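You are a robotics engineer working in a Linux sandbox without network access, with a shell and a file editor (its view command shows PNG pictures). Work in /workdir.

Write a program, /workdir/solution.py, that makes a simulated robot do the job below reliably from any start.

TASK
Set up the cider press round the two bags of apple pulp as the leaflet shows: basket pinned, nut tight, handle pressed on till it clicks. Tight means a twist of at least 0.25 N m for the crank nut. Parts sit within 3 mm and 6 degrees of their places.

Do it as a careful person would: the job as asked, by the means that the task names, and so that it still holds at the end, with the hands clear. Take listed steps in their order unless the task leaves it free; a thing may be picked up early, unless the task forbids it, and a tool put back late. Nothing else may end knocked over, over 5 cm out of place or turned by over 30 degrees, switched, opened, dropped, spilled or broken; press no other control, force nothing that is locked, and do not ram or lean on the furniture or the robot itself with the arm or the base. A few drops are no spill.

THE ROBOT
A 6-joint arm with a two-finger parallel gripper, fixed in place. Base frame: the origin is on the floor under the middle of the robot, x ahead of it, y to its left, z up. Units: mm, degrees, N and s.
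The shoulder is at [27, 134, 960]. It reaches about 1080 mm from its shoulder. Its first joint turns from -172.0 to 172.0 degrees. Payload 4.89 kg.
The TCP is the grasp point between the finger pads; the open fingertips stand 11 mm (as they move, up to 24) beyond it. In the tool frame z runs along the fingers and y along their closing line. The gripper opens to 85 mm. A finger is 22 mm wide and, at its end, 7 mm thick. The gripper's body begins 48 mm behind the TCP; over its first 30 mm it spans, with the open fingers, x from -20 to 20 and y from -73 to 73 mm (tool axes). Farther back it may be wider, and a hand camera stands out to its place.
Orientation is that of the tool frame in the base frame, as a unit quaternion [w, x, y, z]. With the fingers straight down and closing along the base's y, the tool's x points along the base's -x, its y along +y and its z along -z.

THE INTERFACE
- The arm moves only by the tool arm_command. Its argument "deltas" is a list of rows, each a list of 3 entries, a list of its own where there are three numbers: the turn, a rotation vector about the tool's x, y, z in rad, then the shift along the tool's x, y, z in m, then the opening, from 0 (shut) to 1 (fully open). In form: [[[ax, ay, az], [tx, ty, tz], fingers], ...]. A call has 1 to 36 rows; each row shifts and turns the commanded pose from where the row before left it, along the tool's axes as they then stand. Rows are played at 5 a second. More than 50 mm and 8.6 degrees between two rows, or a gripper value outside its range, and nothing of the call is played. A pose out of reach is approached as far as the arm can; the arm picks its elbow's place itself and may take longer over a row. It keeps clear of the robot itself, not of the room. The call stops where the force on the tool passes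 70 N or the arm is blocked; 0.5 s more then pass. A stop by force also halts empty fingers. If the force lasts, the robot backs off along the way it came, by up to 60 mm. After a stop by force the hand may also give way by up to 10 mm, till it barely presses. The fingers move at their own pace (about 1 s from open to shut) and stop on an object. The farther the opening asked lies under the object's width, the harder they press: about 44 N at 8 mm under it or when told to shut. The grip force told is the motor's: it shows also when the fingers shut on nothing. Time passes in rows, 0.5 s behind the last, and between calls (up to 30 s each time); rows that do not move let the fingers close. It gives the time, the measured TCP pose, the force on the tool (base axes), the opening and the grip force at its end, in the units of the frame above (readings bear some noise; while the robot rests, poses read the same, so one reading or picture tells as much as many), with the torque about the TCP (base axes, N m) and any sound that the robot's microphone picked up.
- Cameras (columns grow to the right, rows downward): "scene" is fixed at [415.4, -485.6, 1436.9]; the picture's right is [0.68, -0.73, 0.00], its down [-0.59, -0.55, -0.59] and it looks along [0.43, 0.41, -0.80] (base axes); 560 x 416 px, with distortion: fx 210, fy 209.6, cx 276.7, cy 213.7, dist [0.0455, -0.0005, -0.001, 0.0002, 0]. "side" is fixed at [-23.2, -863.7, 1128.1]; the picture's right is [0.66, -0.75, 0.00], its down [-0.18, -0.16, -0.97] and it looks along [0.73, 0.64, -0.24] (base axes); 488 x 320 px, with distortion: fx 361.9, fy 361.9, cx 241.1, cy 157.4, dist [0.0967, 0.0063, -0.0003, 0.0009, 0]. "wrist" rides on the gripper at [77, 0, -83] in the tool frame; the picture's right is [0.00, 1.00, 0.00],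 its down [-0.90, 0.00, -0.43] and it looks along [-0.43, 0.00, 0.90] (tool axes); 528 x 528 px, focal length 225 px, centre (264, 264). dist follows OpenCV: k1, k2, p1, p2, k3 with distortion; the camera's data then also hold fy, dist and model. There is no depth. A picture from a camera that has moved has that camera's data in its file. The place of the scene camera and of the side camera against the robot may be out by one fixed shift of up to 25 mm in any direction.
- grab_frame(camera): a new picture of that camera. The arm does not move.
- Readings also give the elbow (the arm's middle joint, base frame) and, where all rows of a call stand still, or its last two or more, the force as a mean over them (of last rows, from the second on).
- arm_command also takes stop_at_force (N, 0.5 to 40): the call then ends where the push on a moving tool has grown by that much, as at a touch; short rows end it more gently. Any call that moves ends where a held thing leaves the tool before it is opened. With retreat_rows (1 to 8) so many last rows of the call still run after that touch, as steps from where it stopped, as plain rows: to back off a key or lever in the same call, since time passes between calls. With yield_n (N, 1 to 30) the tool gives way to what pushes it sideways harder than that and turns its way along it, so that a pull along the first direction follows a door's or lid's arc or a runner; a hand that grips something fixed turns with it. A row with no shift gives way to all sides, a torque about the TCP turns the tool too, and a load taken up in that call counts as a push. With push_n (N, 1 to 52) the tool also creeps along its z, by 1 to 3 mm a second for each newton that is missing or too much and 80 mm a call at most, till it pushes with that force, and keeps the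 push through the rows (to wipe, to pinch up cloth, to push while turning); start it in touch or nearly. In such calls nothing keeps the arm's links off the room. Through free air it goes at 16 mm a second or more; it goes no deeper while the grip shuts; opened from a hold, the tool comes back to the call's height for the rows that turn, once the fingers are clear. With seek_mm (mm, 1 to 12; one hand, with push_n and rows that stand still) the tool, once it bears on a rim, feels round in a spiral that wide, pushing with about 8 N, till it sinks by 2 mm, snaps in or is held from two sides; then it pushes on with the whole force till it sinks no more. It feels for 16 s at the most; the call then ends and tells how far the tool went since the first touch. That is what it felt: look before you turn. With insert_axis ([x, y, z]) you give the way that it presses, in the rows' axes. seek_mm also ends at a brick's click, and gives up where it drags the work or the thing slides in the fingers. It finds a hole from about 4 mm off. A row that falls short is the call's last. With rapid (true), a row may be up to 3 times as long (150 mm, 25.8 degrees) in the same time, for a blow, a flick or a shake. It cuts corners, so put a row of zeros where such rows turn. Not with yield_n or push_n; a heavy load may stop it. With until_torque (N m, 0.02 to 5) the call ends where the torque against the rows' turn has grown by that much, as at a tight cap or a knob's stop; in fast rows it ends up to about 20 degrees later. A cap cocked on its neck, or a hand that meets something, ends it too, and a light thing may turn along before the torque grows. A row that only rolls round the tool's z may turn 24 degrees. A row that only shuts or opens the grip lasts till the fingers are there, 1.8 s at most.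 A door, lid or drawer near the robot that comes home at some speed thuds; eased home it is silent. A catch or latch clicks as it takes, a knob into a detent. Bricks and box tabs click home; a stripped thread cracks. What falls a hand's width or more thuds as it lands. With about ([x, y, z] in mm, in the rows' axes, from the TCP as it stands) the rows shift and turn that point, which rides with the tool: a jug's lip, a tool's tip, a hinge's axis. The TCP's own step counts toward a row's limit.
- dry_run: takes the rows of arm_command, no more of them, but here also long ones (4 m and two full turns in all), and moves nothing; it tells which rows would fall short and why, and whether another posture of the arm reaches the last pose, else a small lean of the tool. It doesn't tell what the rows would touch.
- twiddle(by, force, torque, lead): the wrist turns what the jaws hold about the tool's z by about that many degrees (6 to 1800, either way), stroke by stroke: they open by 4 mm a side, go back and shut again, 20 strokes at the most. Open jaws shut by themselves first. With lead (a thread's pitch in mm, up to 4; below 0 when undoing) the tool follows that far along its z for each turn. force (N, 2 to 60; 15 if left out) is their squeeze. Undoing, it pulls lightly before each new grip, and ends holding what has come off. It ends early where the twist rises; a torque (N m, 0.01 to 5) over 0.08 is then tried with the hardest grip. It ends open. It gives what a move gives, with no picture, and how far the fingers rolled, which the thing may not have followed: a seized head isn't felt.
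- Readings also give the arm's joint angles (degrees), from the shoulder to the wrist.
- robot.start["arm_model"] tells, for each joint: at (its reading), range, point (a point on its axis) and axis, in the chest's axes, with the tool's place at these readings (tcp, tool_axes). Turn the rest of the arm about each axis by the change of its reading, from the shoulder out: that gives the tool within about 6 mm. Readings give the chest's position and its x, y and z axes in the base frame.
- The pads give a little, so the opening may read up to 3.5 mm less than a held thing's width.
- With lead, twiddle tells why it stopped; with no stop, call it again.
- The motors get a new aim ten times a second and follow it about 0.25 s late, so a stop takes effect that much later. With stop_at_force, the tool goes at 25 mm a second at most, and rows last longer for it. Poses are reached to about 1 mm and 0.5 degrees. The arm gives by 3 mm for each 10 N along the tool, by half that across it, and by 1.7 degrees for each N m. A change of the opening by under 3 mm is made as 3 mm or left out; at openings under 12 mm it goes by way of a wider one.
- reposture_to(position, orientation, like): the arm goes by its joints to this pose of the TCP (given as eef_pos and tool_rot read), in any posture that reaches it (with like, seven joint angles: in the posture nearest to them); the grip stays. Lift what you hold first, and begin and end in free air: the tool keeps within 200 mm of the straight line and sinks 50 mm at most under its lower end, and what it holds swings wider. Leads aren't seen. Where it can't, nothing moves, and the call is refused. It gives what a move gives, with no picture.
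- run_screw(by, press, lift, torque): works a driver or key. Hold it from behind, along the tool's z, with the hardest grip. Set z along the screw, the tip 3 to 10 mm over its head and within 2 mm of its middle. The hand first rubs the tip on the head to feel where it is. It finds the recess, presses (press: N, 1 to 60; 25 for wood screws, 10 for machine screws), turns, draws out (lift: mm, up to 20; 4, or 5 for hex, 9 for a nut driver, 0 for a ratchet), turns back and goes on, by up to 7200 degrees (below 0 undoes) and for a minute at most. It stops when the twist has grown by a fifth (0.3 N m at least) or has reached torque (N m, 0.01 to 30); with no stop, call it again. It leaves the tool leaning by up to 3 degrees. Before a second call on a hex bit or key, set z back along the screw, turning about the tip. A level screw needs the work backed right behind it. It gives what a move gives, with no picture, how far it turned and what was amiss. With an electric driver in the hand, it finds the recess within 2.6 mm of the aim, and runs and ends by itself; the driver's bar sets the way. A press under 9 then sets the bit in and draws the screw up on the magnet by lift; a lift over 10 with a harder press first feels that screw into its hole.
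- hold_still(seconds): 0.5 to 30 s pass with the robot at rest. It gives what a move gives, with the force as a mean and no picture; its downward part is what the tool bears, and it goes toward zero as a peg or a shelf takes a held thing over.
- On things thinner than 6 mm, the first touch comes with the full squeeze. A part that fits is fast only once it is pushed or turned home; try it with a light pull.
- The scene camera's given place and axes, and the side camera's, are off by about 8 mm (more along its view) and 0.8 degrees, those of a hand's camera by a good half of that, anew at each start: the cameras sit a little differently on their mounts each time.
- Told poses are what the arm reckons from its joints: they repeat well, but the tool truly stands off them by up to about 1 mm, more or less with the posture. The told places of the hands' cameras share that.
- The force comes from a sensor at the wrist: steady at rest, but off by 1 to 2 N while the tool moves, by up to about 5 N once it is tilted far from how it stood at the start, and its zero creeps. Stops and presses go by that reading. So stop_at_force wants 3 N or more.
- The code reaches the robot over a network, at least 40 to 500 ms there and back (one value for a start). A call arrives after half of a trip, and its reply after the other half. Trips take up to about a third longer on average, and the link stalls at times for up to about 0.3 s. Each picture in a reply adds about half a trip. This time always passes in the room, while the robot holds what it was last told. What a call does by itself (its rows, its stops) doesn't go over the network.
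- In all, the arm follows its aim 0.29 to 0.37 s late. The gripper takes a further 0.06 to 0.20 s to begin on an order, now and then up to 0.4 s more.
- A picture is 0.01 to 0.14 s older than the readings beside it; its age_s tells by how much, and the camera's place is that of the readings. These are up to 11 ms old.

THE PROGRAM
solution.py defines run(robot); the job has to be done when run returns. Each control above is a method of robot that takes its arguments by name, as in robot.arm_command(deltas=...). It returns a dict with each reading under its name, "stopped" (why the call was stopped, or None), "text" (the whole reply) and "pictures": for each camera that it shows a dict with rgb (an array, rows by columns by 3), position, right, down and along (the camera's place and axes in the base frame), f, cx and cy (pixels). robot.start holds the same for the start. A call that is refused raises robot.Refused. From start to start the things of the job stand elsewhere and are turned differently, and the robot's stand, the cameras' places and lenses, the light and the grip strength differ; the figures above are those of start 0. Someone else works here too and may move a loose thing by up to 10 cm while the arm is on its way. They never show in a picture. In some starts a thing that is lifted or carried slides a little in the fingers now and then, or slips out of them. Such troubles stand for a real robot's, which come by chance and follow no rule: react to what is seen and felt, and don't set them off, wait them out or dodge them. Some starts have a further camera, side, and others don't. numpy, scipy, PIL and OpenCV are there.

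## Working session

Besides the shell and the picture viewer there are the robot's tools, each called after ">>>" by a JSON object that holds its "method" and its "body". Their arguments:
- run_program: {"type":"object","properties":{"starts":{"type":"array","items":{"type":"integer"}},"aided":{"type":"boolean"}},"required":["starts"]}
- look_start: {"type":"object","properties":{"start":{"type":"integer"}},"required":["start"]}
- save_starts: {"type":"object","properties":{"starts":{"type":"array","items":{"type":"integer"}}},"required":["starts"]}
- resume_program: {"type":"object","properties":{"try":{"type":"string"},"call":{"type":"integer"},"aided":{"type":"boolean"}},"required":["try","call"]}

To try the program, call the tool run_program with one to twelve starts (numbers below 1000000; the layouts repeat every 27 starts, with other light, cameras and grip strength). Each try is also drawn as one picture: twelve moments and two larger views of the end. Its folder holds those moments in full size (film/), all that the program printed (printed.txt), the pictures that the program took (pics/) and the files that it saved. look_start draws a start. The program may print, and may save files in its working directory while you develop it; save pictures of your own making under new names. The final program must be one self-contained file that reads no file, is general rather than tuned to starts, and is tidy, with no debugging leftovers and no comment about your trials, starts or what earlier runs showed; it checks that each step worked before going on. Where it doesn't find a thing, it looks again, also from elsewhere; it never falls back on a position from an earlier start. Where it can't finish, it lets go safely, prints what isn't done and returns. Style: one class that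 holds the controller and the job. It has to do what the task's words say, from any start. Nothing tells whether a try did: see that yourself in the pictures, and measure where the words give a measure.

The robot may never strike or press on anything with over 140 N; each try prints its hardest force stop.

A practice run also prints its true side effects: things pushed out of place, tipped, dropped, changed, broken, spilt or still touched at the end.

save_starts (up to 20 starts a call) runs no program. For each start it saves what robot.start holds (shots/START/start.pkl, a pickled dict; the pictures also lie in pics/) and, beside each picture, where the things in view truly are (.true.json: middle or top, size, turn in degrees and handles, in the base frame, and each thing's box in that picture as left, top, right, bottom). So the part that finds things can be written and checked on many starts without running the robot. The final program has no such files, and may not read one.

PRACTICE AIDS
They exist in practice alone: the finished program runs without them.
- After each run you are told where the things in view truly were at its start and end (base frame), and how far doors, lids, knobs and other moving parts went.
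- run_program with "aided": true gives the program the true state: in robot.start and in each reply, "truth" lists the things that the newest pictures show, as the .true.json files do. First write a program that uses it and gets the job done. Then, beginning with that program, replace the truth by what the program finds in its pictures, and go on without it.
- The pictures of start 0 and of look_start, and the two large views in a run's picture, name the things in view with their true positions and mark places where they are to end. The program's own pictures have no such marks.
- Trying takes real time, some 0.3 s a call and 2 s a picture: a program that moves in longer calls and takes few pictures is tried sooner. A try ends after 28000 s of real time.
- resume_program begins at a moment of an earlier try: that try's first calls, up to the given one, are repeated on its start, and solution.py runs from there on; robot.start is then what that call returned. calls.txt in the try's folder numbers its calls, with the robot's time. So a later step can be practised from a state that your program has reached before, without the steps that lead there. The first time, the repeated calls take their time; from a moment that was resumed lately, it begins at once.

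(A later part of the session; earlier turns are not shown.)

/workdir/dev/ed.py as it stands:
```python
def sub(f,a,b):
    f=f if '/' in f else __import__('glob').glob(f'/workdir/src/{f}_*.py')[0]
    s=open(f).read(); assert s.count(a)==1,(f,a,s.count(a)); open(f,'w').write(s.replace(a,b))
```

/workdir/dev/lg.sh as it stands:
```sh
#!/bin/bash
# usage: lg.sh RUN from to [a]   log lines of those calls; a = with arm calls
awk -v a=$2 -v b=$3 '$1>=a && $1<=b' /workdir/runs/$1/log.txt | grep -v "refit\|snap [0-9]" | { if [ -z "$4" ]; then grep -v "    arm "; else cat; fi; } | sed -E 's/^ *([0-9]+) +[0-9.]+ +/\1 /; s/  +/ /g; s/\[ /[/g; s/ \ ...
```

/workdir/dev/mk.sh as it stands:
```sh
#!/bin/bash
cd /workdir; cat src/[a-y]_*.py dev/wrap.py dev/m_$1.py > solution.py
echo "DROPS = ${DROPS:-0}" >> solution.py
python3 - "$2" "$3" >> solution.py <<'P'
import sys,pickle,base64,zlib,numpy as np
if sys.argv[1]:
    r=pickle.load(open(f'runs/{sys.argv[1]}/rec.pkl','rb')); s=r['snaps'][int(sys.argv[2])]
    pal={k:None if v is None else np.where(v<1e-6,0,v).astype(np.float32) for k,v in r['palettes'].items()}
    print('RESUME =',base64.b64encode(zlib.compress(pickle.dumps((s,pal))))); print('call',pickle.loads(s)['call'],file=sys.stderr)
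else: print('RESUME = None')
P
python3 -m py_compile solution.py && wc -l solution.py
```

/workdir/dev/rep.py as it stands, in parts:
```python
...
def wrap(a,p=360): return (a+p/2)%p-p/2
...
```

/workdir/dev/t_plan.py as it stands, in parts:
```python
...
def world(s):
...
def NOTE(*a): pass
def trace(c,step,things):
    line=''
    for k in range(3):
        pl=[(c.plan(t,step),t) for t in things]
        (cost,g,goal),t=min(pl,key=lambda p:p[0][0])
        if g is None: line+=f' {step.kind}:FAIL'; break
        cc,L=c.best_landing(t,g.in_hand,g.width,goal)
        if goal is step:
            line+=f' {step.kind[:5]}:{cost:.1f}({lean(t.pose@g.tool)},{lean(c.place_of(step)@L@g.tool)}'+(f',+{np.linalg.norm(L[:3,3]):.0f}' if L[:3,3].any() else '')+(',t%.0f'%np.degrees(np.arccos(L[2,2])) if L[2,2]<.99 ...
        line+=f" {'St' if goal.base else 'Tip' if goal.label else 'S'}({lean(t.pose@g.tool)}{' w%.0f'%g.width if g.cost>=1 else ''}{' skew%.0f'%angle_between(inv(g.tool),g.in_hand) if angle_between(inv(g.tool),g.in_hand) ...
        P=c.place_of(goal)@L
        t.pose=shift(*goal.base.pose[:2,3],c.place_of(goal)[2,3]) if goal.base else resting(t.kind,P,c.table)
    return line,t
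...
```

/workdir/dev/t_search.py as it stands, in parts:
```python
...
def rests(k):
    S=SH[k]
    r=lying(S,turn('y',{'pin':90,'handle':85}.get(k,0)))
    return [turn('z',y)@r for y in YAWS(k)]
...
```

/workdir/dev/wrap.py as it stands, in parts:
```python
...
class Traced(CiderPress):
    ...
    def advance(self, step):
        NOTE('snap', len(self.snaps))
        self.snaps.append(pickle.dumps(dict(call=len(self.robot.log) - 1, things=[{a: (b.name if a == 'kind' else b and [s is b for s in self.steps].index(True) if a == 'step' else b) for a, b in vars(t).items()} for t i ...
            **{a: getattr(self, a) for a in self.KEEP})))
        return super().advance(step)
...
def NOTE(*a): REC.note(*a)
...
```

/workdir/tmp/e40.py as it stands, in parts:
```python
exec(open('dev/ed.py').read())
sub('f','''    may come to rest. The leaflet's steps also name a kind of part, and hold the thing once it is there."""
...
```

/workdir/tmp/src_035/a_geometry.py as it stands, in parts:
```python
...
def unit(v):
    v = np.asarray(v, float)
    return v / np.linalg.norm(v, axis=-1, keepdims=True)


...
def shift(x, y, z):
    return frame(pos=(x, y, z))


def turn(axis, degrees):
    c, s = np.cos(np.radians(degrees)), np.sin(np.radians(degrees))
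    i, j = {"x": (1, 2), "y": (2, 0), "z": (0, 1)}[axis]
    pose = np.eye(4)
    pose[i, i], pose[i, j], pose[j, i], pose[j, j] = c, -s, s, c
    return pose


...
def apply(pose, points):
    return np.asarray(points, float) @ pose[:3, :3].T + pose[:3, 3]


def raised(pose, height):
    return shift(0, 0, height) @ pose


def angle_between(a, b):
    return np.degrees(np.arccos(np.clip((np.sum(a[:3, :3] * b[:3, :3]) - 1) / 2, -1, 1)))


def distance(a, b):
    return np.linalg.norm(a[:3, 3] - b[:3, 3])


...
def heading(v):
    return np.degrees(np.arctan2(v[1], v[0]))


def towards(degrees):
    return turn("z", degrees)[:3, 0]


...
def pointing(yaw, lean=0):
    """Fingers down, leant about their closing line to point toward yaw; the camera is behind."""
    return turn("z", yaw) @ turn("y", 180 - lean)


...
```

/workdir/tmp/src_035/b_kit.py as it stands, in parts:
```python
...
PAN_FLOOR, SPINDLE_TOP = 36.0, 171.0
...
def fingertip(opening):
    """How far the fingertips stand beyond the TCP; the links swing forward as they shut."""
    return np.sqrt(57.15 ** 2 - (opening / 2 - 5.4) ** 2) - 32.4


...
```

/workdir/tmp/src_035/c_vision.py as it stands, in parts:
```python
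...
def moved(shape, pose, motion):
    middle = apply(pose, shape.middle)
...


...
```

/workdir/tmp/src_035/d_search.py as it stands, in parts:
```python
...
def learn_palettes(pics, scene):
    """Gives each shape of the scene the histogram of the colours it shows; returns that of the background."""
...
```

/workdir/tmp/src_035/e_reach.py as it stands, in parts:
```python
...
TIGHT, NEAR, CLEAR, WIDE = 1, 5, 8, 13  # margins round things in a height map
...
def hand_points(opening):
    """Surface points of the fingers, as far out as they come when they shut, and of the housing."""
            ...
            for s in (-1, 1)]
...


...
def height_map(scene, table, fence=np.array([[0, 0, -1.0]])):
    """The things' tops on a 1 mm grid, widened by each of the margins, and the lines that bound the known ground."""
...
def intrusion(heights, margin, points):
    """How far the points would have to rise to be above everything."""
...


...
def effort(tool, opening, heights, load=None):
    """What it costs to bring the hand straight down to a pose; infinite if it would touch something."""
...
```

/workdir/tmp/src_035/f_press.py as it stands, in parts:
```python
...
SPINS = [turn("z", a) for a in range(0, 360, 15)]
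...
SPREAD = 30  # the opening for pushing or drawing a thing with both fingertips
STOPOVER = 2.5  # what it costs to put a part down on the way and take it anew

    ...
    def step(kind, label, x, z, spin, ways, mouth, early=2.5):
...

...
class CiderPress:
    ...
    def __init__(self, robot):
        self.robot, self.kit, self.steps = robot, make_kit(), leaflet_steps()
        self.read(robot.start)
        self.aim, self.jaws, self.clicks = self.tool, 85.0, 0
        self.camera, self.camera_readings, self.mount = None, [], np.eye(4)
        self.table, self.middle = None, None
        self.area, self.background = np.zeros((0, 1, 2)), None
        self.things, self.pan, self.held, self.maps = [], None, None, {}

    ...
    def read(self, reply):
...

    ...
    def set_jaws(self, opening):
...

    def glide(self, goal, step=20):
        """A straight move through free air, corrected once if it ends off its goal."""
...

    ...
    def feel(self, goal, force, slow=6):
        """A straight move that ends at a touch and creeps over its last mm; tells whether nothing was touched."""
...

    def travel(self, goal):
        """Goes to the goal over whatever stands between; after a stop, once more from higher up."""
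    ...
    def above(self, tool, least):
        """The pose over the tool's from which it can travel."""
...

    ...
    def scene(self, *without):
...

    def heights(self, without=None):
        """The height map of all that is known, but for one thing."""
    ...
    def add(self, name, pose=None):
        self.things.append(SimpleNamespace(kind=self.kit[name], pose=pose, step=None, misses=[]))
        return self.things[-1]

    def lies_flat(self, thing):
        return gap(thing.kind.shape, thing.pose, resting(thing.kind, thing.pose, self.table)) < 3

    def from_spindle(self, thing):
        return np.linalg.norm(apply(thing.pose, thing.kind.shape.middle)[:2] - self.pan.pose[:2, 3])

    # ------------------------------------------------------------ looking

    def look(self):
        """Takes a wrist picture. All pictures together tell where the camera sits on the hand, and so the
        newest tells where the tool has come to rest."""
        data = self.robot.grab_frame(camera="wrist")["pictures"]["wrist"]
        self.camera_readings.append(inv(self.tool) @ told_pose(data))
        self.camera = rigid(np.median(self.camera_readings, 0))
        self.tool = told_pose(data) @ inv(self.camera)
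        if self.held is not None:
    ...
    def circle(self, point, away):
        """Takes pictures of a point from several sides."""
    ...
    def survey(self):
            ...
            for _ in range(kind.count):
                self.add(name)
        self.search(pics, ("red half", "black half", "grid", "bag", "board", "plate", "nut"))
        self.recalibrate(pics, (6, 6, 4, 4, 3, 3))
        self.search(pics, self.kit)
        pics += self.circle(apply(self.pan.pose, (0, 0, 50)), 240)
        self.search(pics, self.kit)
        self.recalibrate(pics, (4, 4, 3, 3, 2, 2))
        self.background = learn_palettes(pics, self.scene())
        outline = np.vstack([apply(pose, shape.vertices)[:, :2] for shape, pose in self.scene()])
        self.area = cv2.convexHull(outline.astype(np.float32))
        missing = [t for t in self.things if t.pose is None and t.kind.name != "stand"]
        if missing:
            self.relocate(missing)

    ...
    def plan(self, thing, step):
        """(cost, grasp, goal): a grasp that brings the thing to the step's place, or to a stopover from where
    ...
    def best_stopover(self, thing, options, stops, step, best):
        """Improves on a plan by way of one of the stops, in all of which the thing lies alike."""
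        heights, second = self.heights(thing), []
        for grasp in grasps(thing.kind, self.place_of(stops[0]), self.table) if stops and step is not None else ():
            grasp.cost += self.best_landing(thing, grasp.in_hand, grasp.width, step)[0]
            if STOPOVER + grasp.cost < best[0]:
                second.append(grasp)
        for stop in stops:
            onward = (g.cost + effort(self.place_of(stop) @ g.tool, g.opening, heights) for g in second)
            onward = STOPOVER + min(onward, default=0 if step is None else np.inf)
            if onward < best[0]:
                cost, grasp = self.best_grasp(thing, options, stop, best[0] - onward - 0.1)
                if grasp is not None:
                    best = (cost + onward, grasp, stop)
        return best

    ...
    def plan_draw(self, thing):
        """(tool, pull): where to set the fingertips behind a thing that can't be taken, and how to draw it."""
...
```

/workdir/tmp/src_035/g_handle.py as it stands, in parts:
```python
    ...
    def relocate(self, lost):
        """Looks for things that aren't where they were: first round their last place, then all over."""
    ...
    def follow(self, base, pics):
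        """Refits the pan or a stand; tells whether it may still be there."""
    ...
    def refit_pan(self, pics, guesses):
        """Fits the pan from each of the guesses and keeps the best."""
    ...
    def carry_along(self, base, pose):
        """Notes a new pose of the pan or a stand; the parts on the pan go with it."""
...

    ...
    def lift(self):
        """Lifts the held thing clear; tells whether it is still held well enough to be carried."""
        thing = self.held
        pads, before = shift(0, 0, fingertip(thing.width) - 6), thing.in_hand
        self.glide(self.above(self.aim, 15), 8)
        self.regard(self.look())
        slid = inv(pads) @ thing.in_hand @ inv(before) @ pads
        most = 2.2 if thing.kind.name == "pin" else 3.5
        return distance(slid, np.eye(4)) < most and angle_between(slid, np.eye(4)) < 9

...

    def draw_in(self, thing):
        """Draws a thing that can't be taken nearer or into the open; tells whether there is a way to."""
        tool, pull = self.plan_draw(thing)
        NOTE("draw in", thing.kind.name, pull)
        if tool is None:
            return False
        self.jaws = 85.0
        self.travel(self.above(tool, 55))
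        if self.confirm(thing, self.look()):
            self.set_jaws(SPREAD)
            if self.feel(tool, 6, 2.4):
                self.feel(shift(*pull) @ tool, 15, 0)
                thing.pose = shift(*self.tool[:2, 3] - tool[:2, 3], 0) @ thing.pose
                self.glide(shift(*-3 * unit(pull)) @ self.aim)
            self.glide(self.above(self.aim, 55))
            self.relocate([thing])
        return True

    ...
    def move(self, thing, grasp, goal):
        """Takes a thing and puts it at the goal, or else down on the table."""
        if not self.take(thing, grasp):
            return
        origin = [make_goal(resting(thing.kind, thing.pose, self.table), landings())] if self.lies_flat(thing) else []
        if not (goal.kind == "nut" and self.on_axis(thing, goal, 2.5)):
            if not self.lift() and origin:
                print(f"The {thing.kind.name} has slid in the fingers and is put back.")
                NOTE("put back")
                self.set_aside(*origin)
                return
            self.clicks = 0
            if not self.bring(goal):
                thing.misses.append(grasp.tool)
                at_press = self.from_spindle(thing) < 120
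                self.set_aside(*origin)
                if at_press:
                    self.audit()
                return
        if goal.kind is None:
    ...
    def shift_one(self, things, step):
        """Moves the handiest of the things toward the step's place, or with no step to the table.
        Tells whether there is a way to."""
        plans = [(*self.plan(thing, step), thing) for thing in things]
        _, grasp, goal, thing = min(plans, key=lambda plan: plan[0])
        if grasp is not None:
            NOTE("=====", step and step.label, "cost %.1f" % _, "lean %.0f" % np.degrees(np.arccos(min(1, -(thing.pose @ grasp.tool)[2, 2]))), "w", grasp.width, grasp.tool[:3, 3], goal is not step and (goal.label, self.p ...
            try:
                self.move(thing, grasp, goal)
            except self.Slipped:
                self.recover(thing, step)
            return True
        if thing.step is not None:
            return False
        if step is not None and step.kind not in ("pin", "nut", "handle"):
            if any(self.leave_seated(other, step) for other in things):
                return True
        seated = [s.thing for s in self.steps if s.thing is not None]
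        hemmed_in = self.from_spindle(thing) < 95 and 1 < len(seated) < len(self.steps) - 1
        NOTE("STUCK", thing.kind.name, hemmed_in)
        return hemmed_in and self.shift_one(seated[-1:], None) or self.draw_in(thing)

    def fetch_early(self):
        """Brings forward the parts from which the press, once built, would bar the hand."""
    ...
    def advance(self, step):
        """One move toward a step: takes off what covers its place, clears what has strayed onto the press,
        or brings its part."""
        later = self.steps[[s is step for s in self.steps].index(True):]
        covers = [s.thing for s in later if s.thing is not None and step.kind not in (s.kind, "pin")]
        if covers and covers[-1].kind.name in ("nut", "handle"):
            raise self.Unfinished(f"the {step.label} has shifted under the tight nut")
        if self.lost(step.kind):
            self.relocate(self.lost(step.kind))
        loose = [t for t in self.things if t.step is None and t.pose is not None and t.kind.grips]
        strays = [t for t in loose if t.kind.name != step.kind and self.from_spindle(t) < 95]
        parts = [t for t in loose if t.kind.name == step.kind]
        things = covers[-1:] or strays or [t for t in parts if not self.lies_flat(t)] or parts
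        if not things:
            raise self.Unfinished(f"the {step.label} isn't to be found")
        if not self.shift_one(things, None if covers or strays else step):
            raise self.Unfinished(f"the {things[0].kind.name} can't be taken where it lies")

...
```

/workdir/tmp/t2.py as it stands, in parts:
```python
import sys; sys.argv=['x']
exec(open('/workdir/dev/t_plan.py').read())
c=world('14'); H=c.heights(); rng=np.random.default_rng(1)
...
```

View /workdir/tmp/s2.png

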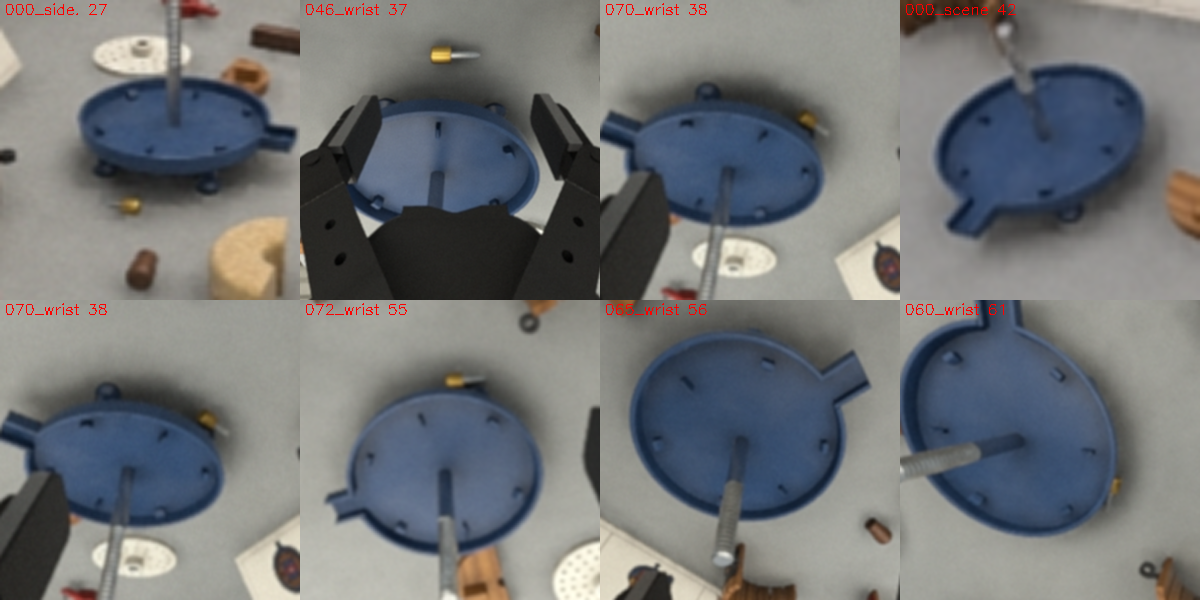

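```bash
cd /workdir && cat > tmp/e41.py <<'P'
exec(open('dev/ed.py').read())
sub('f','''STOPOVER = 2.5  #''','''PAN_PLAY = 42  # how far the pan may be slid from where it stood
STOPOVER = 2.5  #''')
sub('f','''        self.table, self.middle = None, None
''','''        self.table, self.middle, self.pan_home = None, None, None
''')
sub('f','''        self.background = learn_palettes(pics, self.scene())
''','''        self.background, self.pan_home = learn_palettes(pics, self.scene()), self.pan.pose
''')
sub('f','''    # ------------------------------------------------------------ looking
''','''    def under_pan(self, thing):
        """Whether a thing lies on the table and reaches under the pan's rim or spout."""
        points = apply(thing.pose, thing.kind.shape.coarse)
        if points[:, 2].max() > self.table + PAN_FLOOR or self.from_spindle(thing) > 190:
            return False
        return intrusion(height_map([(self.pan.kind.shape, self.pan.pose)], self.table), TIGHT, points) > 10

    # ------------------------------------------------------------ looking
''')
s=open('src/f_press.py').read().rstrip('\n')+'''

    def plan_slide(self, thing):
        """(tool, push): where to set the fingertips against the pan's rim, and how to push it away from a thing."""
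        pan, fingers, best = self.pan, hand_points(SPREAD)[0], (np.inf, None, None)
        others = height_map(self.scene(pan, thing, *[step.thing for step in self.steps]), self.table)
        own = height_map([(pan.kind.shape, pan.pose)], self.table)
        outline = apply(pan.pose, pan.kind.shape.coarse * (1, 1, 0)) + (0, 0, 1)
        away = heading(pan.pose[:3, 3] - apply(thing.pose, thing.kind.shape.middle))
        for length, aside, lean, spin in product((38, 28, 18), range(-45, 46, 15), (0, 15, 30), SPINS[::12]):
            out, cost = towards(away + aside), (38 - length) / 4 + abs(aside) / 25
            there = shift(*length * out) @ pan.pose
            if cost > best[0] or distance(there, self.pan_home) > PAN_PLAY:
                continue
            tool = shift(*pan.pose[:3, 3] - 90 * out) @ pointing(away + aside, lean) @ spin
            tool = raised(tool, self.table + PAN_FLOOR - lean / 5 - apply(tool, fingers)[:, 2].min())
            while intrusion(own, NEAR, apply(tool, fingers)) > -0.3:
                tool = shift(*-out) @ tool
            push = (length + NEAR) * out
            cost += effort(tool, SPREAD, self.heights()) + effort(shift(*push) @ tool, SPREAD, others)
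            cost += 2 * (intrusion(others, WIDE, outline + length * out) > 0)
            if cost < best[0] and intrusion(others, TIGHT, outline + push) <= 0:
                best = (cost, tool, push)
        return best[1:]
'''
open('src/f_press.py','w').write(s)
sub('g','''    def draw_in(self, thing):''','''    def shove(self, tool, push):
        """Sets the spread fingertips down and moves them sideways; gives how far they have got."""
        gone = np.zeros(3)
        self.set_jaws(SPREAD)
        if self.feel(tool, 6, 2.4):
            self.feel(shift(*push) @ tool, 15, 0)
            gone[:2] = self.tool[:2, 3] - tool[:2, 3]
            self.glide(shift(*-3 * unit(push)) @ self.aim)
        self.glide(self.above(self.aim, 55))
        return gone

    def slide_pan(self, thing):
        """Slides the pan a little away from a thing that lies under or against it; tells whether it has moved."""
        tool, push = self.plan_slide(thing)
        NOTE("slide pan", thing.kind.name, push)
        if tool is None:
            return False
        before, self.jaws = self.pan.pose, SPREAD
        self.travel(self.above(tool, 55))
        gone = self.shove(tool, push)
        self.carry_along(self.pan, shift(*gone) @ before)
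        self.set_jaws(85)
        pics = self.circle(apply(self.pan.pose, (0, 0, 90)), 280)
        self.refit_pan(pics, [shift(*part * gone) @ before @ turn("z", spin)
                              for part, spin in product((0, 0.3, 0.6, 0.9), (-10, 0, 10))])
        self.follow(self.pan, pics)
        NOTE("slid", gone, self.pan.pose[:3, 3] - before[:3, 3], "%.1f" % angle_between(before, self.pan.pose))
        if distance(self.pan.pose, before) < 4:
            return False
        self.fetch_early()
        return True

    def draw_in(self, thing):''')
sub('g','''            self.set_jaws(SPREAD)
            if self.feel(tool, 6, 2.4):
                self.feel(shift(*pull) @ tool, 15, 0)
                thing.pose = shift(*self.tool[:2, 3] - tool[:2, 3], 0) @ thing.pose
                self.glide(shift(*-3 * unit(pull)) @ self.aim)
            self.glide(self.above(self.aim, 55))
            self.relocate([thing])
''','''            thing.pose = shift(*self.shove(tool, pull)) @ thing.pose
            self.relocate([thing])
''')
sub('g','''        if grasp is not None:
            NOTE("====="''','''        if self.under_pan(thing) and self.slide_pan(thing):
            return True
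        if grasp is not None:
            NOTE("====="''')
sub('g','''        hemmed_in = self.from_spindle(thing) < 95 and 1 < len(seated) < len(self.steps) - 1
        NOTE("STUCK", thing.kind.name, hemmed_in)
        return hemmed_in and self.shift_one(seated[-1:], None) or self.draw_in(thing)
''','''        on_table, apart = self.lies_flat(thing), self.from_spindle(thing)
        NOTE("STUCK", thing.kind.name, on_table, apart)
        if apart < 95 and not on_table and 1 < len(seated) < len(self.steps) - 1 and self.shift_one(seated[-1:], None):
            return True
        return self.draw_in(thing) or on_table and apart < 120 + thing.kind.shape.radius and self.slide_pan(thing)
''')
sub('g','''        strays = [t for t in loose if t.kind.name != step.kind and self.from_spindle(t) < 95]''',
'''        strays = [t for t in loose if t.kind.name != step.kind and (self.from_spindle(t) < 95 or self.under_pan(t))]''')
P
python3 tmp/e41.py && python3 dev/final.py; sed -n 1,12p dev/lib.py | cut -c1-160; sed -n 50,77p dev/wrap.py | cut -c1-200; ls shots | tr '\n' ' ' | cut -c1-300; ls runs | grep -E "^034"
```

```text
unused globals set()
longest lines [120, 120, 120, 120, 120, 120, 119, 119, 119, 119, 119, 119] lines 2085 over120 0
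import glob,pickle,sys,time
exec(''.join(open(f).read() for f in sorted(glob.glob('/workdir/src/[a-y]_*.py'))))
np.set_printoptions(precision=2,suppress=True,linewidth=170)
import os
CAMERA = frame(np.array([[0, -0.9029, -0.4298], [1, 0, 0], [0, -0.4298, 0.9029]]), (76.8, 0, -82.8))
KIT=make_kit(); SH={k:v.shape for k,v in KIT.items()}
make_kit=lambda:KIT
NAMES={'press pan':'pan','drain grid':'grid','apple pulp bag':'bag','black basket half':'black half','red basket half':'red half','basket pin':'pin','pressing b
def truth_pose(t):
    k=NAMES[t['name']]; m=SH[k].middle.copy()
    if k=='pan': m[2]=85.5
    if k=='leaflet': return shift(*t['centre'][:2],735)@turn('z',t['yaw']+90)@shift(-19,0,0)
        return super().play(poses, **k)
    snaps = []
    KEEP = ('camera', 'camera_readings', 'mount', 'table', 'middle', 'area', 'aim', 'jaws', 'clicks')
    def advance(self, step):
        NOTE('snap', len(self.snaps))
        self.snaps.append(pickle.dumps(dict(call=len(self.robot.log) - 1, things=[{a: (b.name if a == 'kind' else b and [s is b for s in self.steps].index(True) if a == 'step' else b) for a, b in vars
            **{a: getattr(self, a) for a in self.KEEP})))
        return super().advance(step)
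    def palettes(self):
        return dict(background=self.background, **{n: k.shape.palette for n, k in self.kit.items()})
    def survey(self):
        if not RESUME:
            super().survey(); self.first = self.state()
            print('table %.1f' % self.table, [t.kind.name for t in self.things if t.pose is None])
            return
        import base64, zlib
        snap, pal = pickle.loads(zlib.decompress(base64.b64decode(RESUME)))
        self.restore(pickle.loads(snap), pal)
    def restore(self, d, pal):
        for a in self.KEEP: setattr(self, a, d[a])
        for x in d['things']:
            t = self.add(x['kind']); vars(t).update({a: b for a, b in x.items() if a not in ('kind', 'step')})
            if x['step'] is not None: t.step = self.steps[x['step']]; t.step.thing = t
        self.pan, self.background = self.things[0], pal['background']
        for n, k in self.kit.items(): k.shape.palette = pal[n]
    def state(self):
        return [(t.kind.name, None if t.pose is None else t.pose.copy()) for t in self.things]
def NOTE(*a): REC.note(*a)
0 1 10 11 12 13 14 15 16 17 18 19 2 20 21 22 23 24 25 26 27 28 29 3 4 5 6 7 8 9 
034_start151
034_start154
```

```bash
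cd /workdir && cat > tmp/e42.py <<'P'
exec(open('dev/ed.py').read())
sub('f','''self.scene(pan, thing, *[step.thing for step in self.steps])''','''self.scene(pan, *[step.thing for step in self.steps])''')
sub('f','''        self.table, self.middle, self.pan_home = None, None, None
''','''        self.table, self.middle, self.pan_home, self.pan_slides = None, None, None, 0
''')
sub('g','''        if tool is None:
            return False
        before, self.jaws = self.pan.pose, SPREAD
''','''        if tool is None or self.pan_slides >= 3:
            return False
        before, self.jaws, self.pan_slides = self.pan.pose, SPREAD, self.pan_slides + 1
''')
sub('dev/wrap.py',"KEEP = ('camera',","KEEP = ('pan_home', 'camera',")
P
python3 tmp/e42.py && cat > dev/t_under.py <<'P'
src=open('/workdir/dev/t_plan.py').read(); exec(src[:src.index('def trace')])
rng=np.random.default_rng(int(sys.argv[1]))
for s in sys.argv[2:]:
    line=''
    for trial in range(4):
        c=world(s); c.pan_home=c.pan.pose
        if trial==0: line+=' initial under: %s'%[t.kind.name for t in c.things[1:] if t.kind.grips and c.under_pan(t)]
        built=(0,0,5,9)[trial]
        for step in c.steps[:built]:
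            t=[t for t in c.things if t.kind.name==step.kind and t.step is None]
            if t: advance(c,step,t[0])
        small=[t for t in c.things if t.kind.name in('pin','handle','block') and t.step is None]
        if not small: continue
        t=min(small,key=c.from_spindle); a=heading(t.pose[:3,3]-c.pan.pose[:3,3])+rng.uniform(-35,35); r=rng.uniform(80,108)
        P=shift(0,0,735)@turn('z',rng.uniform(0,360))@t.kind.rests[0]
        t.pose=shift(*(c.pan.pose[:3,3]+r*towards(a)-apply(P,t.kind.shape.middle))[:2],0)@P
        if s=='16' and trial==0: P=shift(0,0,735)@turn('z',-100)@t.kind.rests[0]; t.pose=shift(*((799,-23,0)-apply(P,t.kind.shape.middle))[:2],0)@P
        t0=time.time(); u=c.under_pan(t); tool,push=c.plan_slide(t); dt=time.time()-t0
        line+=' | b%d %s r%.0f u%d'%(built,t.kind.name,c.from_spindle(t),u)
        if tool is not None:
            c.carry_along(c.pan,shift(*push-5*unit(push))@c.pan.pose); line+=' push%.0f l%d'%(np.linalg.norm(push),lean(tool))
        else: line+=' NOPUSH'
        g=c.plan(t,None)[1]; line+=' u%d'%c.under_pan(t)+(' ok' if g is not None else ' draw' if c.plan_draw(t)[0] is not None else ' FAIL')
    print(s,line,'%.1fs'%dt,flush=True)
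P
(timeout 550 python3 dev/t_under.py 1 16 0 1 2 3 4 5 > tmp/u1.txt 2>&1 & timeout 550 python3 dev/t_under.py 2 7 8 9 14 19 20 21 > tmp/u2.txt 2>&1; wait); cat tmp/u1.txt tmp/u2.txt | cut -c1-200
```

```text
16  initial under: [] | b0 pin r91 u1 push43 l-15 u0 ok | b0 pin r89 u1 push43 l0 u0 ok | b5 pin r91 u1 push43 l0 u0 ok | b9 handle r101 u1 push43 l-15 u0 ok 0.3s
0  initial under: [] | b0 pin r102 u1 push43 l0 u0 ok | b0 pin r84 u1 push43 l0 u0 ok | b5 pin r87 u1 push43 l0 u0 ok | b9 handle r94 u1 push43 l0 u0 ok 0.3s
1  initial under: [] | b0 block r100 u1 push43 l0 u0 ok | b0 block r84 u1 NOPUSH u1 ok | b5 block r83 u1 NOPUSH u1 FAIL | b9 block r97 u1 push43 l0 u1 ok 0.5s
2  initial under: [] | b0 handle r95 u1 push43 l0 u0 ok | b0 handle r98 u1 push43 l0 u0 ok | b5 handle r87 u1 push43 l-15 u0 ok | b9 handle r94 u1 push43 l-15 u0 ok 0.3s
3  initial under: [] | b0 pin r103 u1 push43 l-15 u0 ok | b0 pin r85 u1 push43 l0 u0 ok | b5 pin r82 u1 push43 l0 u0 ok | b9 handle r105 u1 push43 l0 u0 ok 0.3s
4  initial under: [] | b0 handle r80 u1 push43 l-15 u0 ok | b0 handle r103 u1 push43 l-15 u0 ok | b5 handle r98 u1 push43 l-15 u0 ok | b9 handle r84 u1 push43 l0 u0 ok 0.3s
5  initial under: [] | b0 handle r92 u1 push43 l0 u0 ok | b0 handle r99 u1 push43 l15 u0 ok | b5 handle r105 u1 push43 l0 u0 ok | b9 handle r102 u1 push43 l0 u0 ok 0.3s
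7  initial under: [] | b0 pin r88 u1 push43 l0 u0 ok | b0 pin r97 u1 push43 l0 u0 ok | b5 pin r82 u1 push43 l0 u0 ok | b9 handle r96 u1 push43 l0 u0 ok 0.3s
8  initial under: [] | b0 block r99 u1 push43 l0 u0 ok | b0 block r107 u1 push43 l0 u0 ok | b5 block r85 u1 push43 l0 u0 ok | b9 block r105 u1 push43 l0 u0 ok 0.4s
9  initial under: [] | b0 pin r106 u1 push33 l-15 u0 ok | b0 pin r83 u1 push33 l-15 u1 ok | b5 pin r105 u1 push43 l-15 u0 ok | b9 block r98 u1 push43 l0 u1 ok 0.4s
14  initial under: [] | b0 handle r97 u1 push43 l0 u0 ok | b0 handle r105 u1 push43 l0 u0 ok | b5 handle r94 u1 push43 l0 u0 ok | b9 handle r95 u1 push43 l0 u0 ok 0.3s
19  initial under: [] | b0 pin r81 u1 push43 l0 u0 ok | b0 pin r105 u1 push43 l0 u0 ok | b5 pin r107 u1 push43 l0 u0 ok | b9 handle r91 u1 push43 l-15 u0 ok 0.3s
20  initial under: [] | b0 pin r85 u1 push43 l0 u0 ok | b0 pin r81 u1 push43 l0 u1 draw | b5 pin r93 u1 push43 l0 u0 ok | b9 handle r94 u1 push43 l-15 u0 ok 0.3s
21  initial under: [] | b0 handle r96 u1 push43 l0 u0 ok | b0 handle r107 u1 push43 l0 u0 ok | b5 handle r96 u1 push43 l0 u0 ok | b9 handle r106 u1 push43 l0 u0 ok 0.3s
```

```bash
cd /workdir && cat > tmp/e43.py <<'P'
exec(open('dev/ed.py').read())
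sub('f','''        others = height_map(self.scene(pan, *[step.thing for step in self.steps]), self.table)
        own = height_map([(pan.kind.shape, pan.pose)], self.table)
''','''        around = self.scene(pan, thing, *[step.thing for step in self.steps]) or [(thing.kind.shape, thing.pose)]
        own, others = height_map([(pan.kind.shape, pan.pose)], self.table), height_map(around, self.table)
''')
sub('g','''        if self.under_pan(thing) and self.slide_pan(thing):
            return True
''','')
sub('g','''        on_table, apart = self.lies_flat(thing), self.from_spindle(thing)
        NOTE("STUCK", thing.kind.name, on_table, apart)
        if apart < 95 and not on_table and 1 < len(seated) < len(self.steps) - 1 and self.shift_one(seated[-1:], None):
            return True
        return self.draw_in(thing) or on_table and apart < 120 + thing.kind.shape.radius and self.slide_pan(thing)
''','''        on_table, apart = self.lies_flat(thing), self.from_spindle(thing)
        NOTE("STUCK", thing.kind.name, on_table, apart)
        if self.under_pan(thing):
            return self.slide_pan(thing) or self.draw_in(thing)
        if apart < 95 and not on_table and 1 < len(seated) < len(self.steps) - 1 and self.shift_one(seated[-1:], None):
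            return True
        return self.draw_in(thing) or on_table and apart < 120 + thing.kind.shape.radius and self.slide_pan(thing)
''')
sub('g','''        """Lifts the held thing clear; tells whether it is still held well enough to be carried."""
        thing = self.held
        pads, before = shift(0, 0, fingertip(thing.width) - 6), thing.in_hand
''','''        """Lifts the held thing clear, after drawing it from under the pan's rim if need be.
        Tells whether it is still held well enough to be carried."""
        thing = self.held
        pads, before = shift(0, 0, fingertip(thing.width) - 6), thing.in_hand
        while self.under_pan(thing):
            out = towards(heading(apply(thing.pose, thing.kind.shape.middle) - self.pan.pose[:3, 3]))
            NOTE("from under the pan")
            if not self.feel(shift(*12 * out[:2], 0.5) @ self.aim, 8, 0):
                break
            thing.pose = self.aim @ thing.in_hand
''')
P
python3 tmp/e43.py && python3 dev/final.py && dev/mk.sh job
```

```text
unused globals set()
longest lines [120, 120, 120, 120, 120, 120, 119, 119, 119, 119, 119, 119] lines 2091 over120 0
2214 solution.py
```

>>> {"method": "run_program", "body": {"starts": [178,181]}}

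```text
start 178: the program ran to its end; ended at 1025 s after 490 calls; force stops 0; side effects: none; picture: runs/040_start178/film.png
truly, at the start (base frame, mm): press pan middle [737.0, -100.0, 820.0], turned -90.0 degrees; drain grid middle [872.0, -326.0, 746.0], turned 114.0 degrees; apple pulp bag middle [614.0, 117.0, 761.0], turned -85.0 degrees; apple pulp bag middle [603.0, -498.0, 761.0], turned -156.0 degrees; black basket half middle [896.0, 109.0, 770.0], turned -89.0 degrees; red basket half middle [758.0, 330.0, 770.0], turned -61.0 degrees; basket pin middle [761.0, 18.0, 743.0], turned -86.0 degrees; basket pin middle [555.0, 15.0, 743.0], turned -22.0 degrees; pressing board middle [574.0, -344.0, 750.0], turned -3.0 degrees; pressing board middle [733.0, -280.0, 750.0], turned 85.0 degrees; press block middle [718.0, -415.0, 747.0], turned -100.0 degrees; press block middle [703.0, -524.0, 747.0], turned 9.0 degrees; thrust plate middle [561.0, 332.0, 745.0], turned -95.0 degrees; crank nut middle [869.0, -492.0, 750.0], turned 155.0 degrees; crank handle middle [701.0, 114.0, 746.0], turned -80.0 degrees
truly, at the end (base frame, mm): press pan middle [737.0, -100.0, 820.0], turned -90.0 degrees; drain grid middle [750.0, -99.0, 782.0], turned -144.0 degrees; apple pulp bag middle [778.0, -101.0, 805.0], turned -91.0 degrees; apple pulp bag middle [720.0, -100.0, 805.0], turned 90.0 degrees; black basket half middle [781.0, -100.0, 806.0], turned -90.0 degrees; red basket half middle [719.0, -100.0, 806.0], turned 90.0 degrees; basket pin middle [751.0, -182.0, 823.0], turned -176.0 degrees; basket pin middle [750.0, -18.0, 823.0], turned 12.0 degrees; pressing board middle [779.0, -101.0, 846.0], turned -90.0 degrees;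 pressing board middle [720.0, -101.0, 846.0], turned 90.0 degrees; press block middle [750.0, -73.0, 857.0], turned -90.0 degrees; press block middle [750.0, -129.0, 857.0], turned 90.0 degrees; thrust plate middle [749.0, -100.0, 879.0], turned -122.0 degrees; crank nut middle [744.0, -97.0, 904.0], turned 150.0 degrees; crank handle middle [709.0, -76.0, 927.0], turned 42.0 degrees
table 734.6 []
The crank nut is tightened to 0.50 N m.
The handle has slipped out of the fingers.
Looking again for: handle.
The press is set up: basket pinned, nut tight, handle clicked on.
real 1516 cpu 93 calls 491 pics 127

start 181: the program ran to its end; ended at 1155 s after 626 calls; force stops 0; side effects: none; picture: runs/040_start181/film.png
truly, at the start (base frame, mm): press pan middle [907.0, -206.0, 820.0], turned -94.0 degrees; drain grid middle [1007.0, -408.0, 746.0], turned -93.0 degrees; apple pulp bag middle [958.0, 218.0, 761.0], turned 94.0 degrees; apple pulp bag middle [701.0, -607.0, 761.0], turned -72.0 degrees; black basket half middle [901.0, 35.0, 770.0], turned -68.0 degrees; red basket half middle [751.0, 5.0, 770.0], turned -97.0 degrees; basket pin middle [750.0, -171.0, 743.0], turned 104.0 degrees; basket pin middle [642.0, 1.0, 743.0], turned 23.0 degrees; pressing board middle [723.0, -283.0, 750.0], turned -61.0 degrees; pressing board middle [884.0, -394.0, 750.0], turned 95.0 degrees; press block middle [903.0, -655.0, 747.0], turned 86.0 degrees; press block middle [814.0, -511.0, 747.0], turned 75.0 degrees; thrust plate middle [737.0, 285.0, 745.0], turned -65.0 degrees; crank nut middle [896.0, -542.0, 750.0], turned -89.0 degrees; crank handle middle [739.0, -433.0, 746.0], turned -138.0 degrees
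truly, at the end (base frame, mm): press pan middle [907.0, -206.0, 820.0], turned -94.0 degrees; drain grid middle [919.0, -207.0, 782.0], turned -82.0 degrees; apple pulp bag middle [889.0, -205.0, 805.0], turned 85.0 degrees; apple pulp bag middle [946.0, -209.0, 805.0], turned -94.0 degrees; black basket half middle [950.0, -208.0, 806.0], turned -94.0 degrees; red basket half middle [888.0, -204.0, 806.0], turned 86.0 degrees; basket pin middle [914.0, -288.0, 823.0], turned 156.0 degrees; basket pin middle [924.0, -124.0, 823.0], turned -3.0 degrees; pressing board middle [948.0, -209.0, 846.0], turned -94.0 degrees; pressing board middle [889.0, -205.0, 846.0], turned 86.0 degrees; press block middle [916.0, -235.0, 857.0], turned 87.0 degrees; press block middle [920.0, -178.0, 857.0], turned 86.0 degrees; thrust plate middle [920.0, -207.0, 879.0], turned -94.0 degrees; crank nut middle [921.0, -200.0, 904.0], turned 83.0 degrees; crank handle middle [926.0, -160.0, 927.0], turned 152.0 degrees
table 734.7 []
The black half has slid in the fingers and is put back.
The black half has slid in the fingers and is put back.
The black half has slid in the fingers and is put back.
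The black half has slid in the fingers and is put back.
The black half has slid in the fingers and is put back.
The black half has slid in the fingers and is put back.
The black half has slid in the fingers and is put back.
The crank nut is tightened to 0.44 N m.
The press is set up: basket pinned, nut tight, handle clicked on.
real 1623 cpu 126 calls 627 pics 156
```

```bash
cd /workdir; n=$(grep -n "===== black" runs/040_start181/log.txt | head -1 | cut -d: -f1); grep -E "===== black|in hand|at grasp|width|put back|confirm black" runs/040_start181/log.txt | awk '/===== black/{on=1} on' | head -52 | sed -E 's/^ *([0-9]+) +[0-9.]+ +/\1 /; s/  +/ /g; s/\[ /[/g; s/ \]/]/g' | cut -c1-125
```

```text
145 ===== black basket half cost 1.7 lean 20 w 7.8 [-43.4 47.5 88.5] False
147 confirm black half 0.78 0.63 770 0.3
152 at grasp 0.74 573 [0.2 -0.1 -0.] 0.0 tool off [-0.3 -0.4 0.1]
153 width 7.8 8.8
155 in hand 0.67 (0.74; 0) 583 [-0. -0.1 2.3] [0.8 9.6 2.4]
155 put back
157 in hand 0.68 (0.67; 0) 582 [-0.1 -0. 0.2] [0.2 0.3 0.1]
163 ===== black basket half cost 1.7 lean 20 w 7.8 [-43.4 47.5 88.5] False
165 confirm black half 0.79 0.63 767 0.5
169 at grasp 0.74 575 [-0.1 -0.2 -0.] 0.0 tool off [-0.3 -0.3 -0.]
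170 width 7.8 8.8
172 in hand 0.68 (0.74; 0) 579 [-0.2 -0.1 1.9] [0.7 10.5 2.1]
172 put back
174 in hand 0.67 (0.68; 0) 581 [-0.1 -0.1 0.5] [0.4 0.7 0.2]
180 ===== black basket half cost 1.7 lean 20 w 7.8 [-43.4 47.5 88.5] False
182 confirm black half 0.78 0.62 766 1.1
186 at grasp 0.75 575 [0.3 -0.1 -0.] 0.0 tool off [-0.6 -0.4 0.2]
187 width 7.8 8.8
189 in hand 0.67 (0.75; 0) 581 [-0.1 -0.1 2.4] [0.9 10.9 2.1]
189 put back
191 in hand 0.66 (0.67; 0) 580 [-0.1 -0.1 0.5] [0.3 0.6 0.2]
197 ===== black basket half cost 1.7 lean 20 w 7.8 [-43.4 47.5 88.5] False
199 confirm black half 0.78 0.62 767 1.3
203 at grasp 0.75 579 [-0.2 0.1 -0.] 0.0 tool off [-0.4 -0.4 0.4]
204 width 7.8 8.8
206 in hand 0.67 (0.75; 0) 585 [-0.3 -0.2 2.5] [0.8 11.5 1.9]
206 put back
208 in hand 0.65 (0.67; 0) 580 [-0.2 -0.1 0.7] [0.5 1. 0.3]
214 ===== black basket half cost 1.7 lean 20 w 7.8 [-43.4 47.5 88.5] False
216 confirm black half 0.79 0.64 769 1.8
220 at grasp 0.74 581 [0.2 -0.3 -0.] 0.0 tool off [-1. -0.2 -0.1]
221 width 7.8 8.8
223 in hand 0.67 (0.74; 0) 583 [-0.3 -0.2 2.] [0.8 11.1 2.4]
223 put back
225 in hand 0.68 (0.67; 0) 582 [-0.1 -0. 0.4] [0.4 0.6 0.1]
231 ===== black basket half cost 1.7 lean 20 w 7.8 [-43.4 47.5 88.5] False
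233 confirm black half 0.77 0.61 769 0.9
237 at grasp 0.75 578 [0. -0.1 -0.] 0.0 tool off [-0.8 -0.6 0.4]
238 width 7.8 8.8
240 in hand 0.67 (0.75; 0) 586 [-0.5 -0.2 2.1] [0.3 10.8 2.]
240 put back
242 in hand 0.67 (0.67; 0) 580 [-0. 0. 0.3] [0.8 1.7 0.1]
248 ===== black basket half cost 1.7 lean 20 w 7.8 [-43.4 47.5 88.5] False
250 confirm black half 0.80 0.64 770 1.9
254 at grasp 0.74 586 [0.1 -0.3 -0.] 0.0 tool off [-1.5 0.1 -0.4]
255 width 7.8 8.8
257 in hand 0.68 (0.74; 0) 587 [-0.3 -0.2 2.1] [0.5 10. 2.4]
257 put back
260 in hand 0.66 (0.68; 0) 585 [-0.1 -0. 0.4] [0.4 0.5 0.1]
266 ===== black basket half cost 1.7 lean 20 w 7.8 [-43.4 47.5 88.5] False
268 confirm black half 0.78 0.64 767 1.6
272 at grasp 0.75 576 [0. -0.1 0.] 0.0 tool off [-0.1 -0.3 -0.8]
```

```bash
cd /workdir && dev/lg.sh 040_start181 272 330 | grep -E "=====|in hand|landing|lowered|centred|misfit" | head -16 | cut -c1-125; grep -n '"black half"\|def stave_grips' -A0 src/b_kit.py; sed -n '/def .*half.*grips\|def stave\|def wall/,/^$/p' src/b_kit.py | head -14; sed -n '/^def grasps/,/^def squared/p' src/e_reach.py | grep -v '^$'; sed -n 55,60p runs/039_start178/calls.txt | cut -c1-60
```

```text
275 in hand 0.68 (0.75; 0) 580 [0.1 -0.1 2.2] [0.6 8. 2.6] #77
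275 landing [0. 0. 0.] 0
277 in hand 0.65 (0.68; 0) 546 [-0.1 -0.1 0.] [0.1 0. 0.1] #78
280 in hand 0.60 (0.65; 0) 370 [-0.1 -0.1 0.] [0.2 -0. 0.1] #79
282 lowered [0 0] [0.1 -0. 7.1]
284 in hand 0.53 (0.60; 0) 356 [-0.3 -0.2 0.2] [0.2 0.6 0.1] #80
286 lowered [0 0] [-0.7 0.1 7.4]
288 in hand 0.57 (0.53; 0) 361 [-0.1 0.1 -0.2] [1. 1.9 -0.2] #81
290 lowered [1.3 0.] [-0.6 0.6 0.6]
292 centred 1 [-0.1 -0.3 -0.1] -0.1
297 misfit black basket half 0.61 0.56 483 [-0.3 -0.5 -0.1] 0.4542399971589077
297 ===== red basket half cost 1.1 lean 0 w 7.8 [0. 64.2 86.2] False
306 in hand 0.65 (0.75; 0) 425 [-0.6 -0.4 -0.4] [0.1 -0.1 0.4] #86
306 landing [0. 0. 0.] 0
308 in hand 0.69 (0.65; 0) 427 [-0.6 -0.4 -0.4] [0.1 -0. 0.4] #87
311 in hand 0.63 (0.69; 0) 416 [-0.6 -0.3 -0.4] [0.1 -0. 0.4] #88
56:        "black half": basket_half(40.4, "black"),
--
86:        "black half": half, "red half": half,
    def wall_grips(angles, radius, height, width, depth, cost):
        return [(radius * towards(a) + (0, 0, height), towards(a), width, depth, cost + ((a - 90) / 70) ** 2)
                for a in angles]

def grasps(kind, pose, table, makeshift=False, skews=(0,)):
    """The ways to take a thing that lies so: the tool's pose in its frame, its own in the tool's when held,
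    width, opening and cost. A skewed grasp turns the thing on the table as the fingers shut."""
    own, found = height_map([(kind.shape, pose)], table), []
    for at, across, width, depth, cost in kind.grips[0] + (kind.grips[1] if makeshift else []):
        at, across = apply(pose, at), pose[:3, :3] @ across
        slope = abs(across[2])
        depth = min(depth, at[2] - table - 1.4 - slope * (width / 2 + 7))
        if slope > (0.7 if makeshift else 0.12) or depth < 1:
            continue
        down = unit(across * across[2] - (0, 0, 1))
        for y, lean, skew in product((across, -across), range(-60, 61, 5), skews):
            square = frame(np.array([np.cross(y, down), y, down]).T) @ turn("y", -lean)
            square[:3, 3] = at - square[:3, :3] @ pad_contact(lean, depth, width)
            tool = shift(*at) @ turn("z", skew) @ shift(*-at) @ square
            for spare, extra in ((14, 0), (8, 0.5)) if slope < 0.3 else ((24, 0), (16, 0.5)):
                opening = min(85, width + spare + abs(skew))
                fingers, housing = (apply(tool, points) for points in hand_points(round(opening)))
                if intrusion(own, TIGHT, fingers) < -0.3 and intrusion(own, NEAR, housing) < -4:
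                    found.append(SimpleNamespace(tool=inv(pose) @ tool, in_hand=inv(square) @ pose, width=width,
                                                 opening=opening, cost=cost + extra + 3 * slope + abs(skew) / 12))
    return found
def squared(offset):
55 139.8 s grab_frame
56 142.9 s arm_command
57 143.3 s grab_frame
58 153.6 s arm_command
59 157.7 s arm_command
60 158.0 s grab_frame
```

```bash
cd /workdir && cat > tmp/e44.py <<'P'
exec(open('dev/ed.py').read())
sub('f','''pose=pose, step=None, misses=[]))''','''pose=pose, step=None, misses=[], put_backs=0))''')
sub('g','''            if not self.lift() and origin:
''','''            if not self.lift() and origin and thing.put_backs < 3:
''')
sub('g','''                NOTE("put back")
''','''                NOTE("put back")
                thing.misses.append(grasp.tool)
                thing.put_backs += 1
''')
P
python3 tmp/e44.py && python3 dev/final.py && dev/mk.sh job
```

```text
unused globals set()
longest lines [120, 120, 120, 120, 120, 120, 119, 119, 119, 119, 119, 119] lines 2093 over120 0
2216 solution.py
```

>>> {"method": "resume_program", "body": {"try": "039_start178", "call": 60}}

```text
start 178: the program ran to its end; ended at 415 s after 97 calls; force stops 0; side effects: none; picture: runs/041_start178/film.png
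truly, at the start (base frame, mm): press pan middle [737.0, -100.0, 820.0], turned -90.0 degrees; drain grid middle [872.0, -326.0, 746.0], turned 114.0 degrees; apple pulp bag middle [614.0, 117.0, 761.0], turned -85.0 degrees; apple pulp bag middle [603.0, -498.0, 761.0], turned -156.0 degrees; black basket half middle [896.0, 109.0, 770.0], turned -89.0 degrees; red basket half middle [758.0, 330.0, 770.0], turned -61.0 degrees; basket pin middle [761.0, 18.0, 743.0], turned -86.0 degrees; basket pin middle [555.0, 15.0, 743.0], turned -22.0 degrees; pressing board middle [574.0, -344.0, 750.0], turned -3.0 degrees; pressing board middle [733.0, -280.0, 750.0], turned 85.0 degrees; press block middle [718.0, -415.0, 747.0], turned -100.0 degrees; press block middle [703.0, -524.0, 747.0], turned 9.0 degrees; thrust plate middle [561.0, 332.0, 745.0], turned -95.0 degrees; crank nut middle [869.0, -492.0, 750.0], turned 155.0 degrees; crank handle middle [701.0, 114.0, 746.0], turned -80.0 degrees
truly, at the end (base frame, mm): press pan middle [722.0, -108.0, 820.0], turned -89.0 degrees; drain grid middle [872.0, -326.0, 746.0], turned 114.0 degrees; apple pulp bag middle [614.0, 117.0, 761.0], turned -85.0 degrees; apple pulp bag middle [603.0, -498.0, 761.0], turned -156.0 degrees; black basket half middle [896.0, 109.0, 770.0], turned -89.0 degrees; red basket half middle [758.0, 330.0, 770.0], turned -61.0 degrees; basket pin middle [799.0, -23.0, 743.0], turned -100.0 degrees; basket pin middle [555.0, 15.0, 743.0], turned -22.0 degrees; pressing board middle [574.0, -344.0, 750.0], turned -3.0 degrees; pressing board middle [733.0, -280.0, 750.0], turned 85.0 degrees; press block middle [718.0, -415.0, 747.0], turned -100.0 degrees; press block middle [703.0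, -524.0, 747.0], turned 9.0 degrees; thrust plate middle [561.0, 332.0, 745.0], turned -95.0 degrees; crank nut middle [869.0, -492.0, 750.0], turned 155.0 degrees; crank handle middle [701.0, 114.0, 746.0], turned -80.0 degrees
table 734.6 []
Stopped: the pin can't be taken where it lies.
Not in place: drain grid, back bag, front bag, black basket half, red basket half, left pin, right pin, back board, front board, left block, right block, thrust plate, crank nut, crank handle.
real 251 cpu 69 calls 98 pics 34
```

```bash
cd /workdir; n=$(grep -m1 "STUCK" runs/041_start178/log.txt | awk '{print $1}'); dev/lg.sh 041_start178 $n 200 a | grep -vE "^[0-9]+ (turned|pan )" | grep -E "STUCK|slid|stop_at|draw|=====|EARLY" | cut -c1-175 | head -30
```

```text
32 EARLY pin #15
32 STUCK pin True 87.44921573699591
32 slide pan pin [-38.7 -18.7 0.]
36 arm 13 {'stop_at_force': 6} 854.3 -51.8 793.8 F -1.1 0.1 0.4 T 0.04 o 30.4 0.2 q7 -35.7 
37 arm 9 {'stop_at_force': 15} 845.8 -55.3 794.3 F -1.1 0.4 -0.5 T 0.03 o 30.4 0.1 q7 -36.0 row 5: the force on the tool chang
51 slid [-9. -4. 0.] [-2.4 -1.2 0.] 0.1
51 draw in pin None
51 EARLY pin
51 STUCK pin True 89.82692142358619
51 slide pan pin [-39. -18.1 0.]
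54 arm 13 {'stop_at_force': 6} 853.0 -53.7 794.5 F -0.8 -0.1 -0.5 T 0.03 o 30.4 0.1 q7 -35.1 
55 arm 9 {'stop_at_force': 15} 841.8 -59.0 794.6 F -0.7 -0.4 -0.1 T -0.01 o 30.4 0.0 q7 -35.7 row 5: the force on the tool chang
69 slid [-11.3 -4.9 0.] [-7.9 -3.6 0.] 0.2
69 EARLY pin
69 STUCK pin True 97.40220735909081
69 slide pan pin [-26.2 -20. 0.]
72 arm 13 {'stop_at_force': 6} 831.4 -36.6 794.4 F -0.5 0.6 -0.6 T 0.05 o 30.7 0.1 q7 -45.7 
73 arm 7 {'stop_at_force': 15} 822.9 -41.8 794.9 F -1.0 -0.3 -0.1 T 0.01 o 30.7 0.0 q7 -46.2 row 5: the force on the tool chang
87 slid [-8.5 -5. 0.] [-4.3 -3.6 0.] 0.5
87 EARLY pin
87 ===== None cost 7.0 lean 15 w 39 [-19. -5. 18.3] (None, array([594.5, -241.7, 742.]))
92 arm 8 {'stop_at_force': 6} 800.6 -26.4 760.4 F -0.7 -0.5 0.4 T 0.02 o 67.3 0.1 q7 -55.5 
94 EARLY pin
94 STUCK pin True 100.9452116233487
94 slide pan pin [-18.2 -14. 0.]
94 draw in pin None
94 EARLY pin
94 STUCK pin True 100.9452116233487
94 slide pan pin [-18.2 -14. 0.]
94 draw in pin None
```

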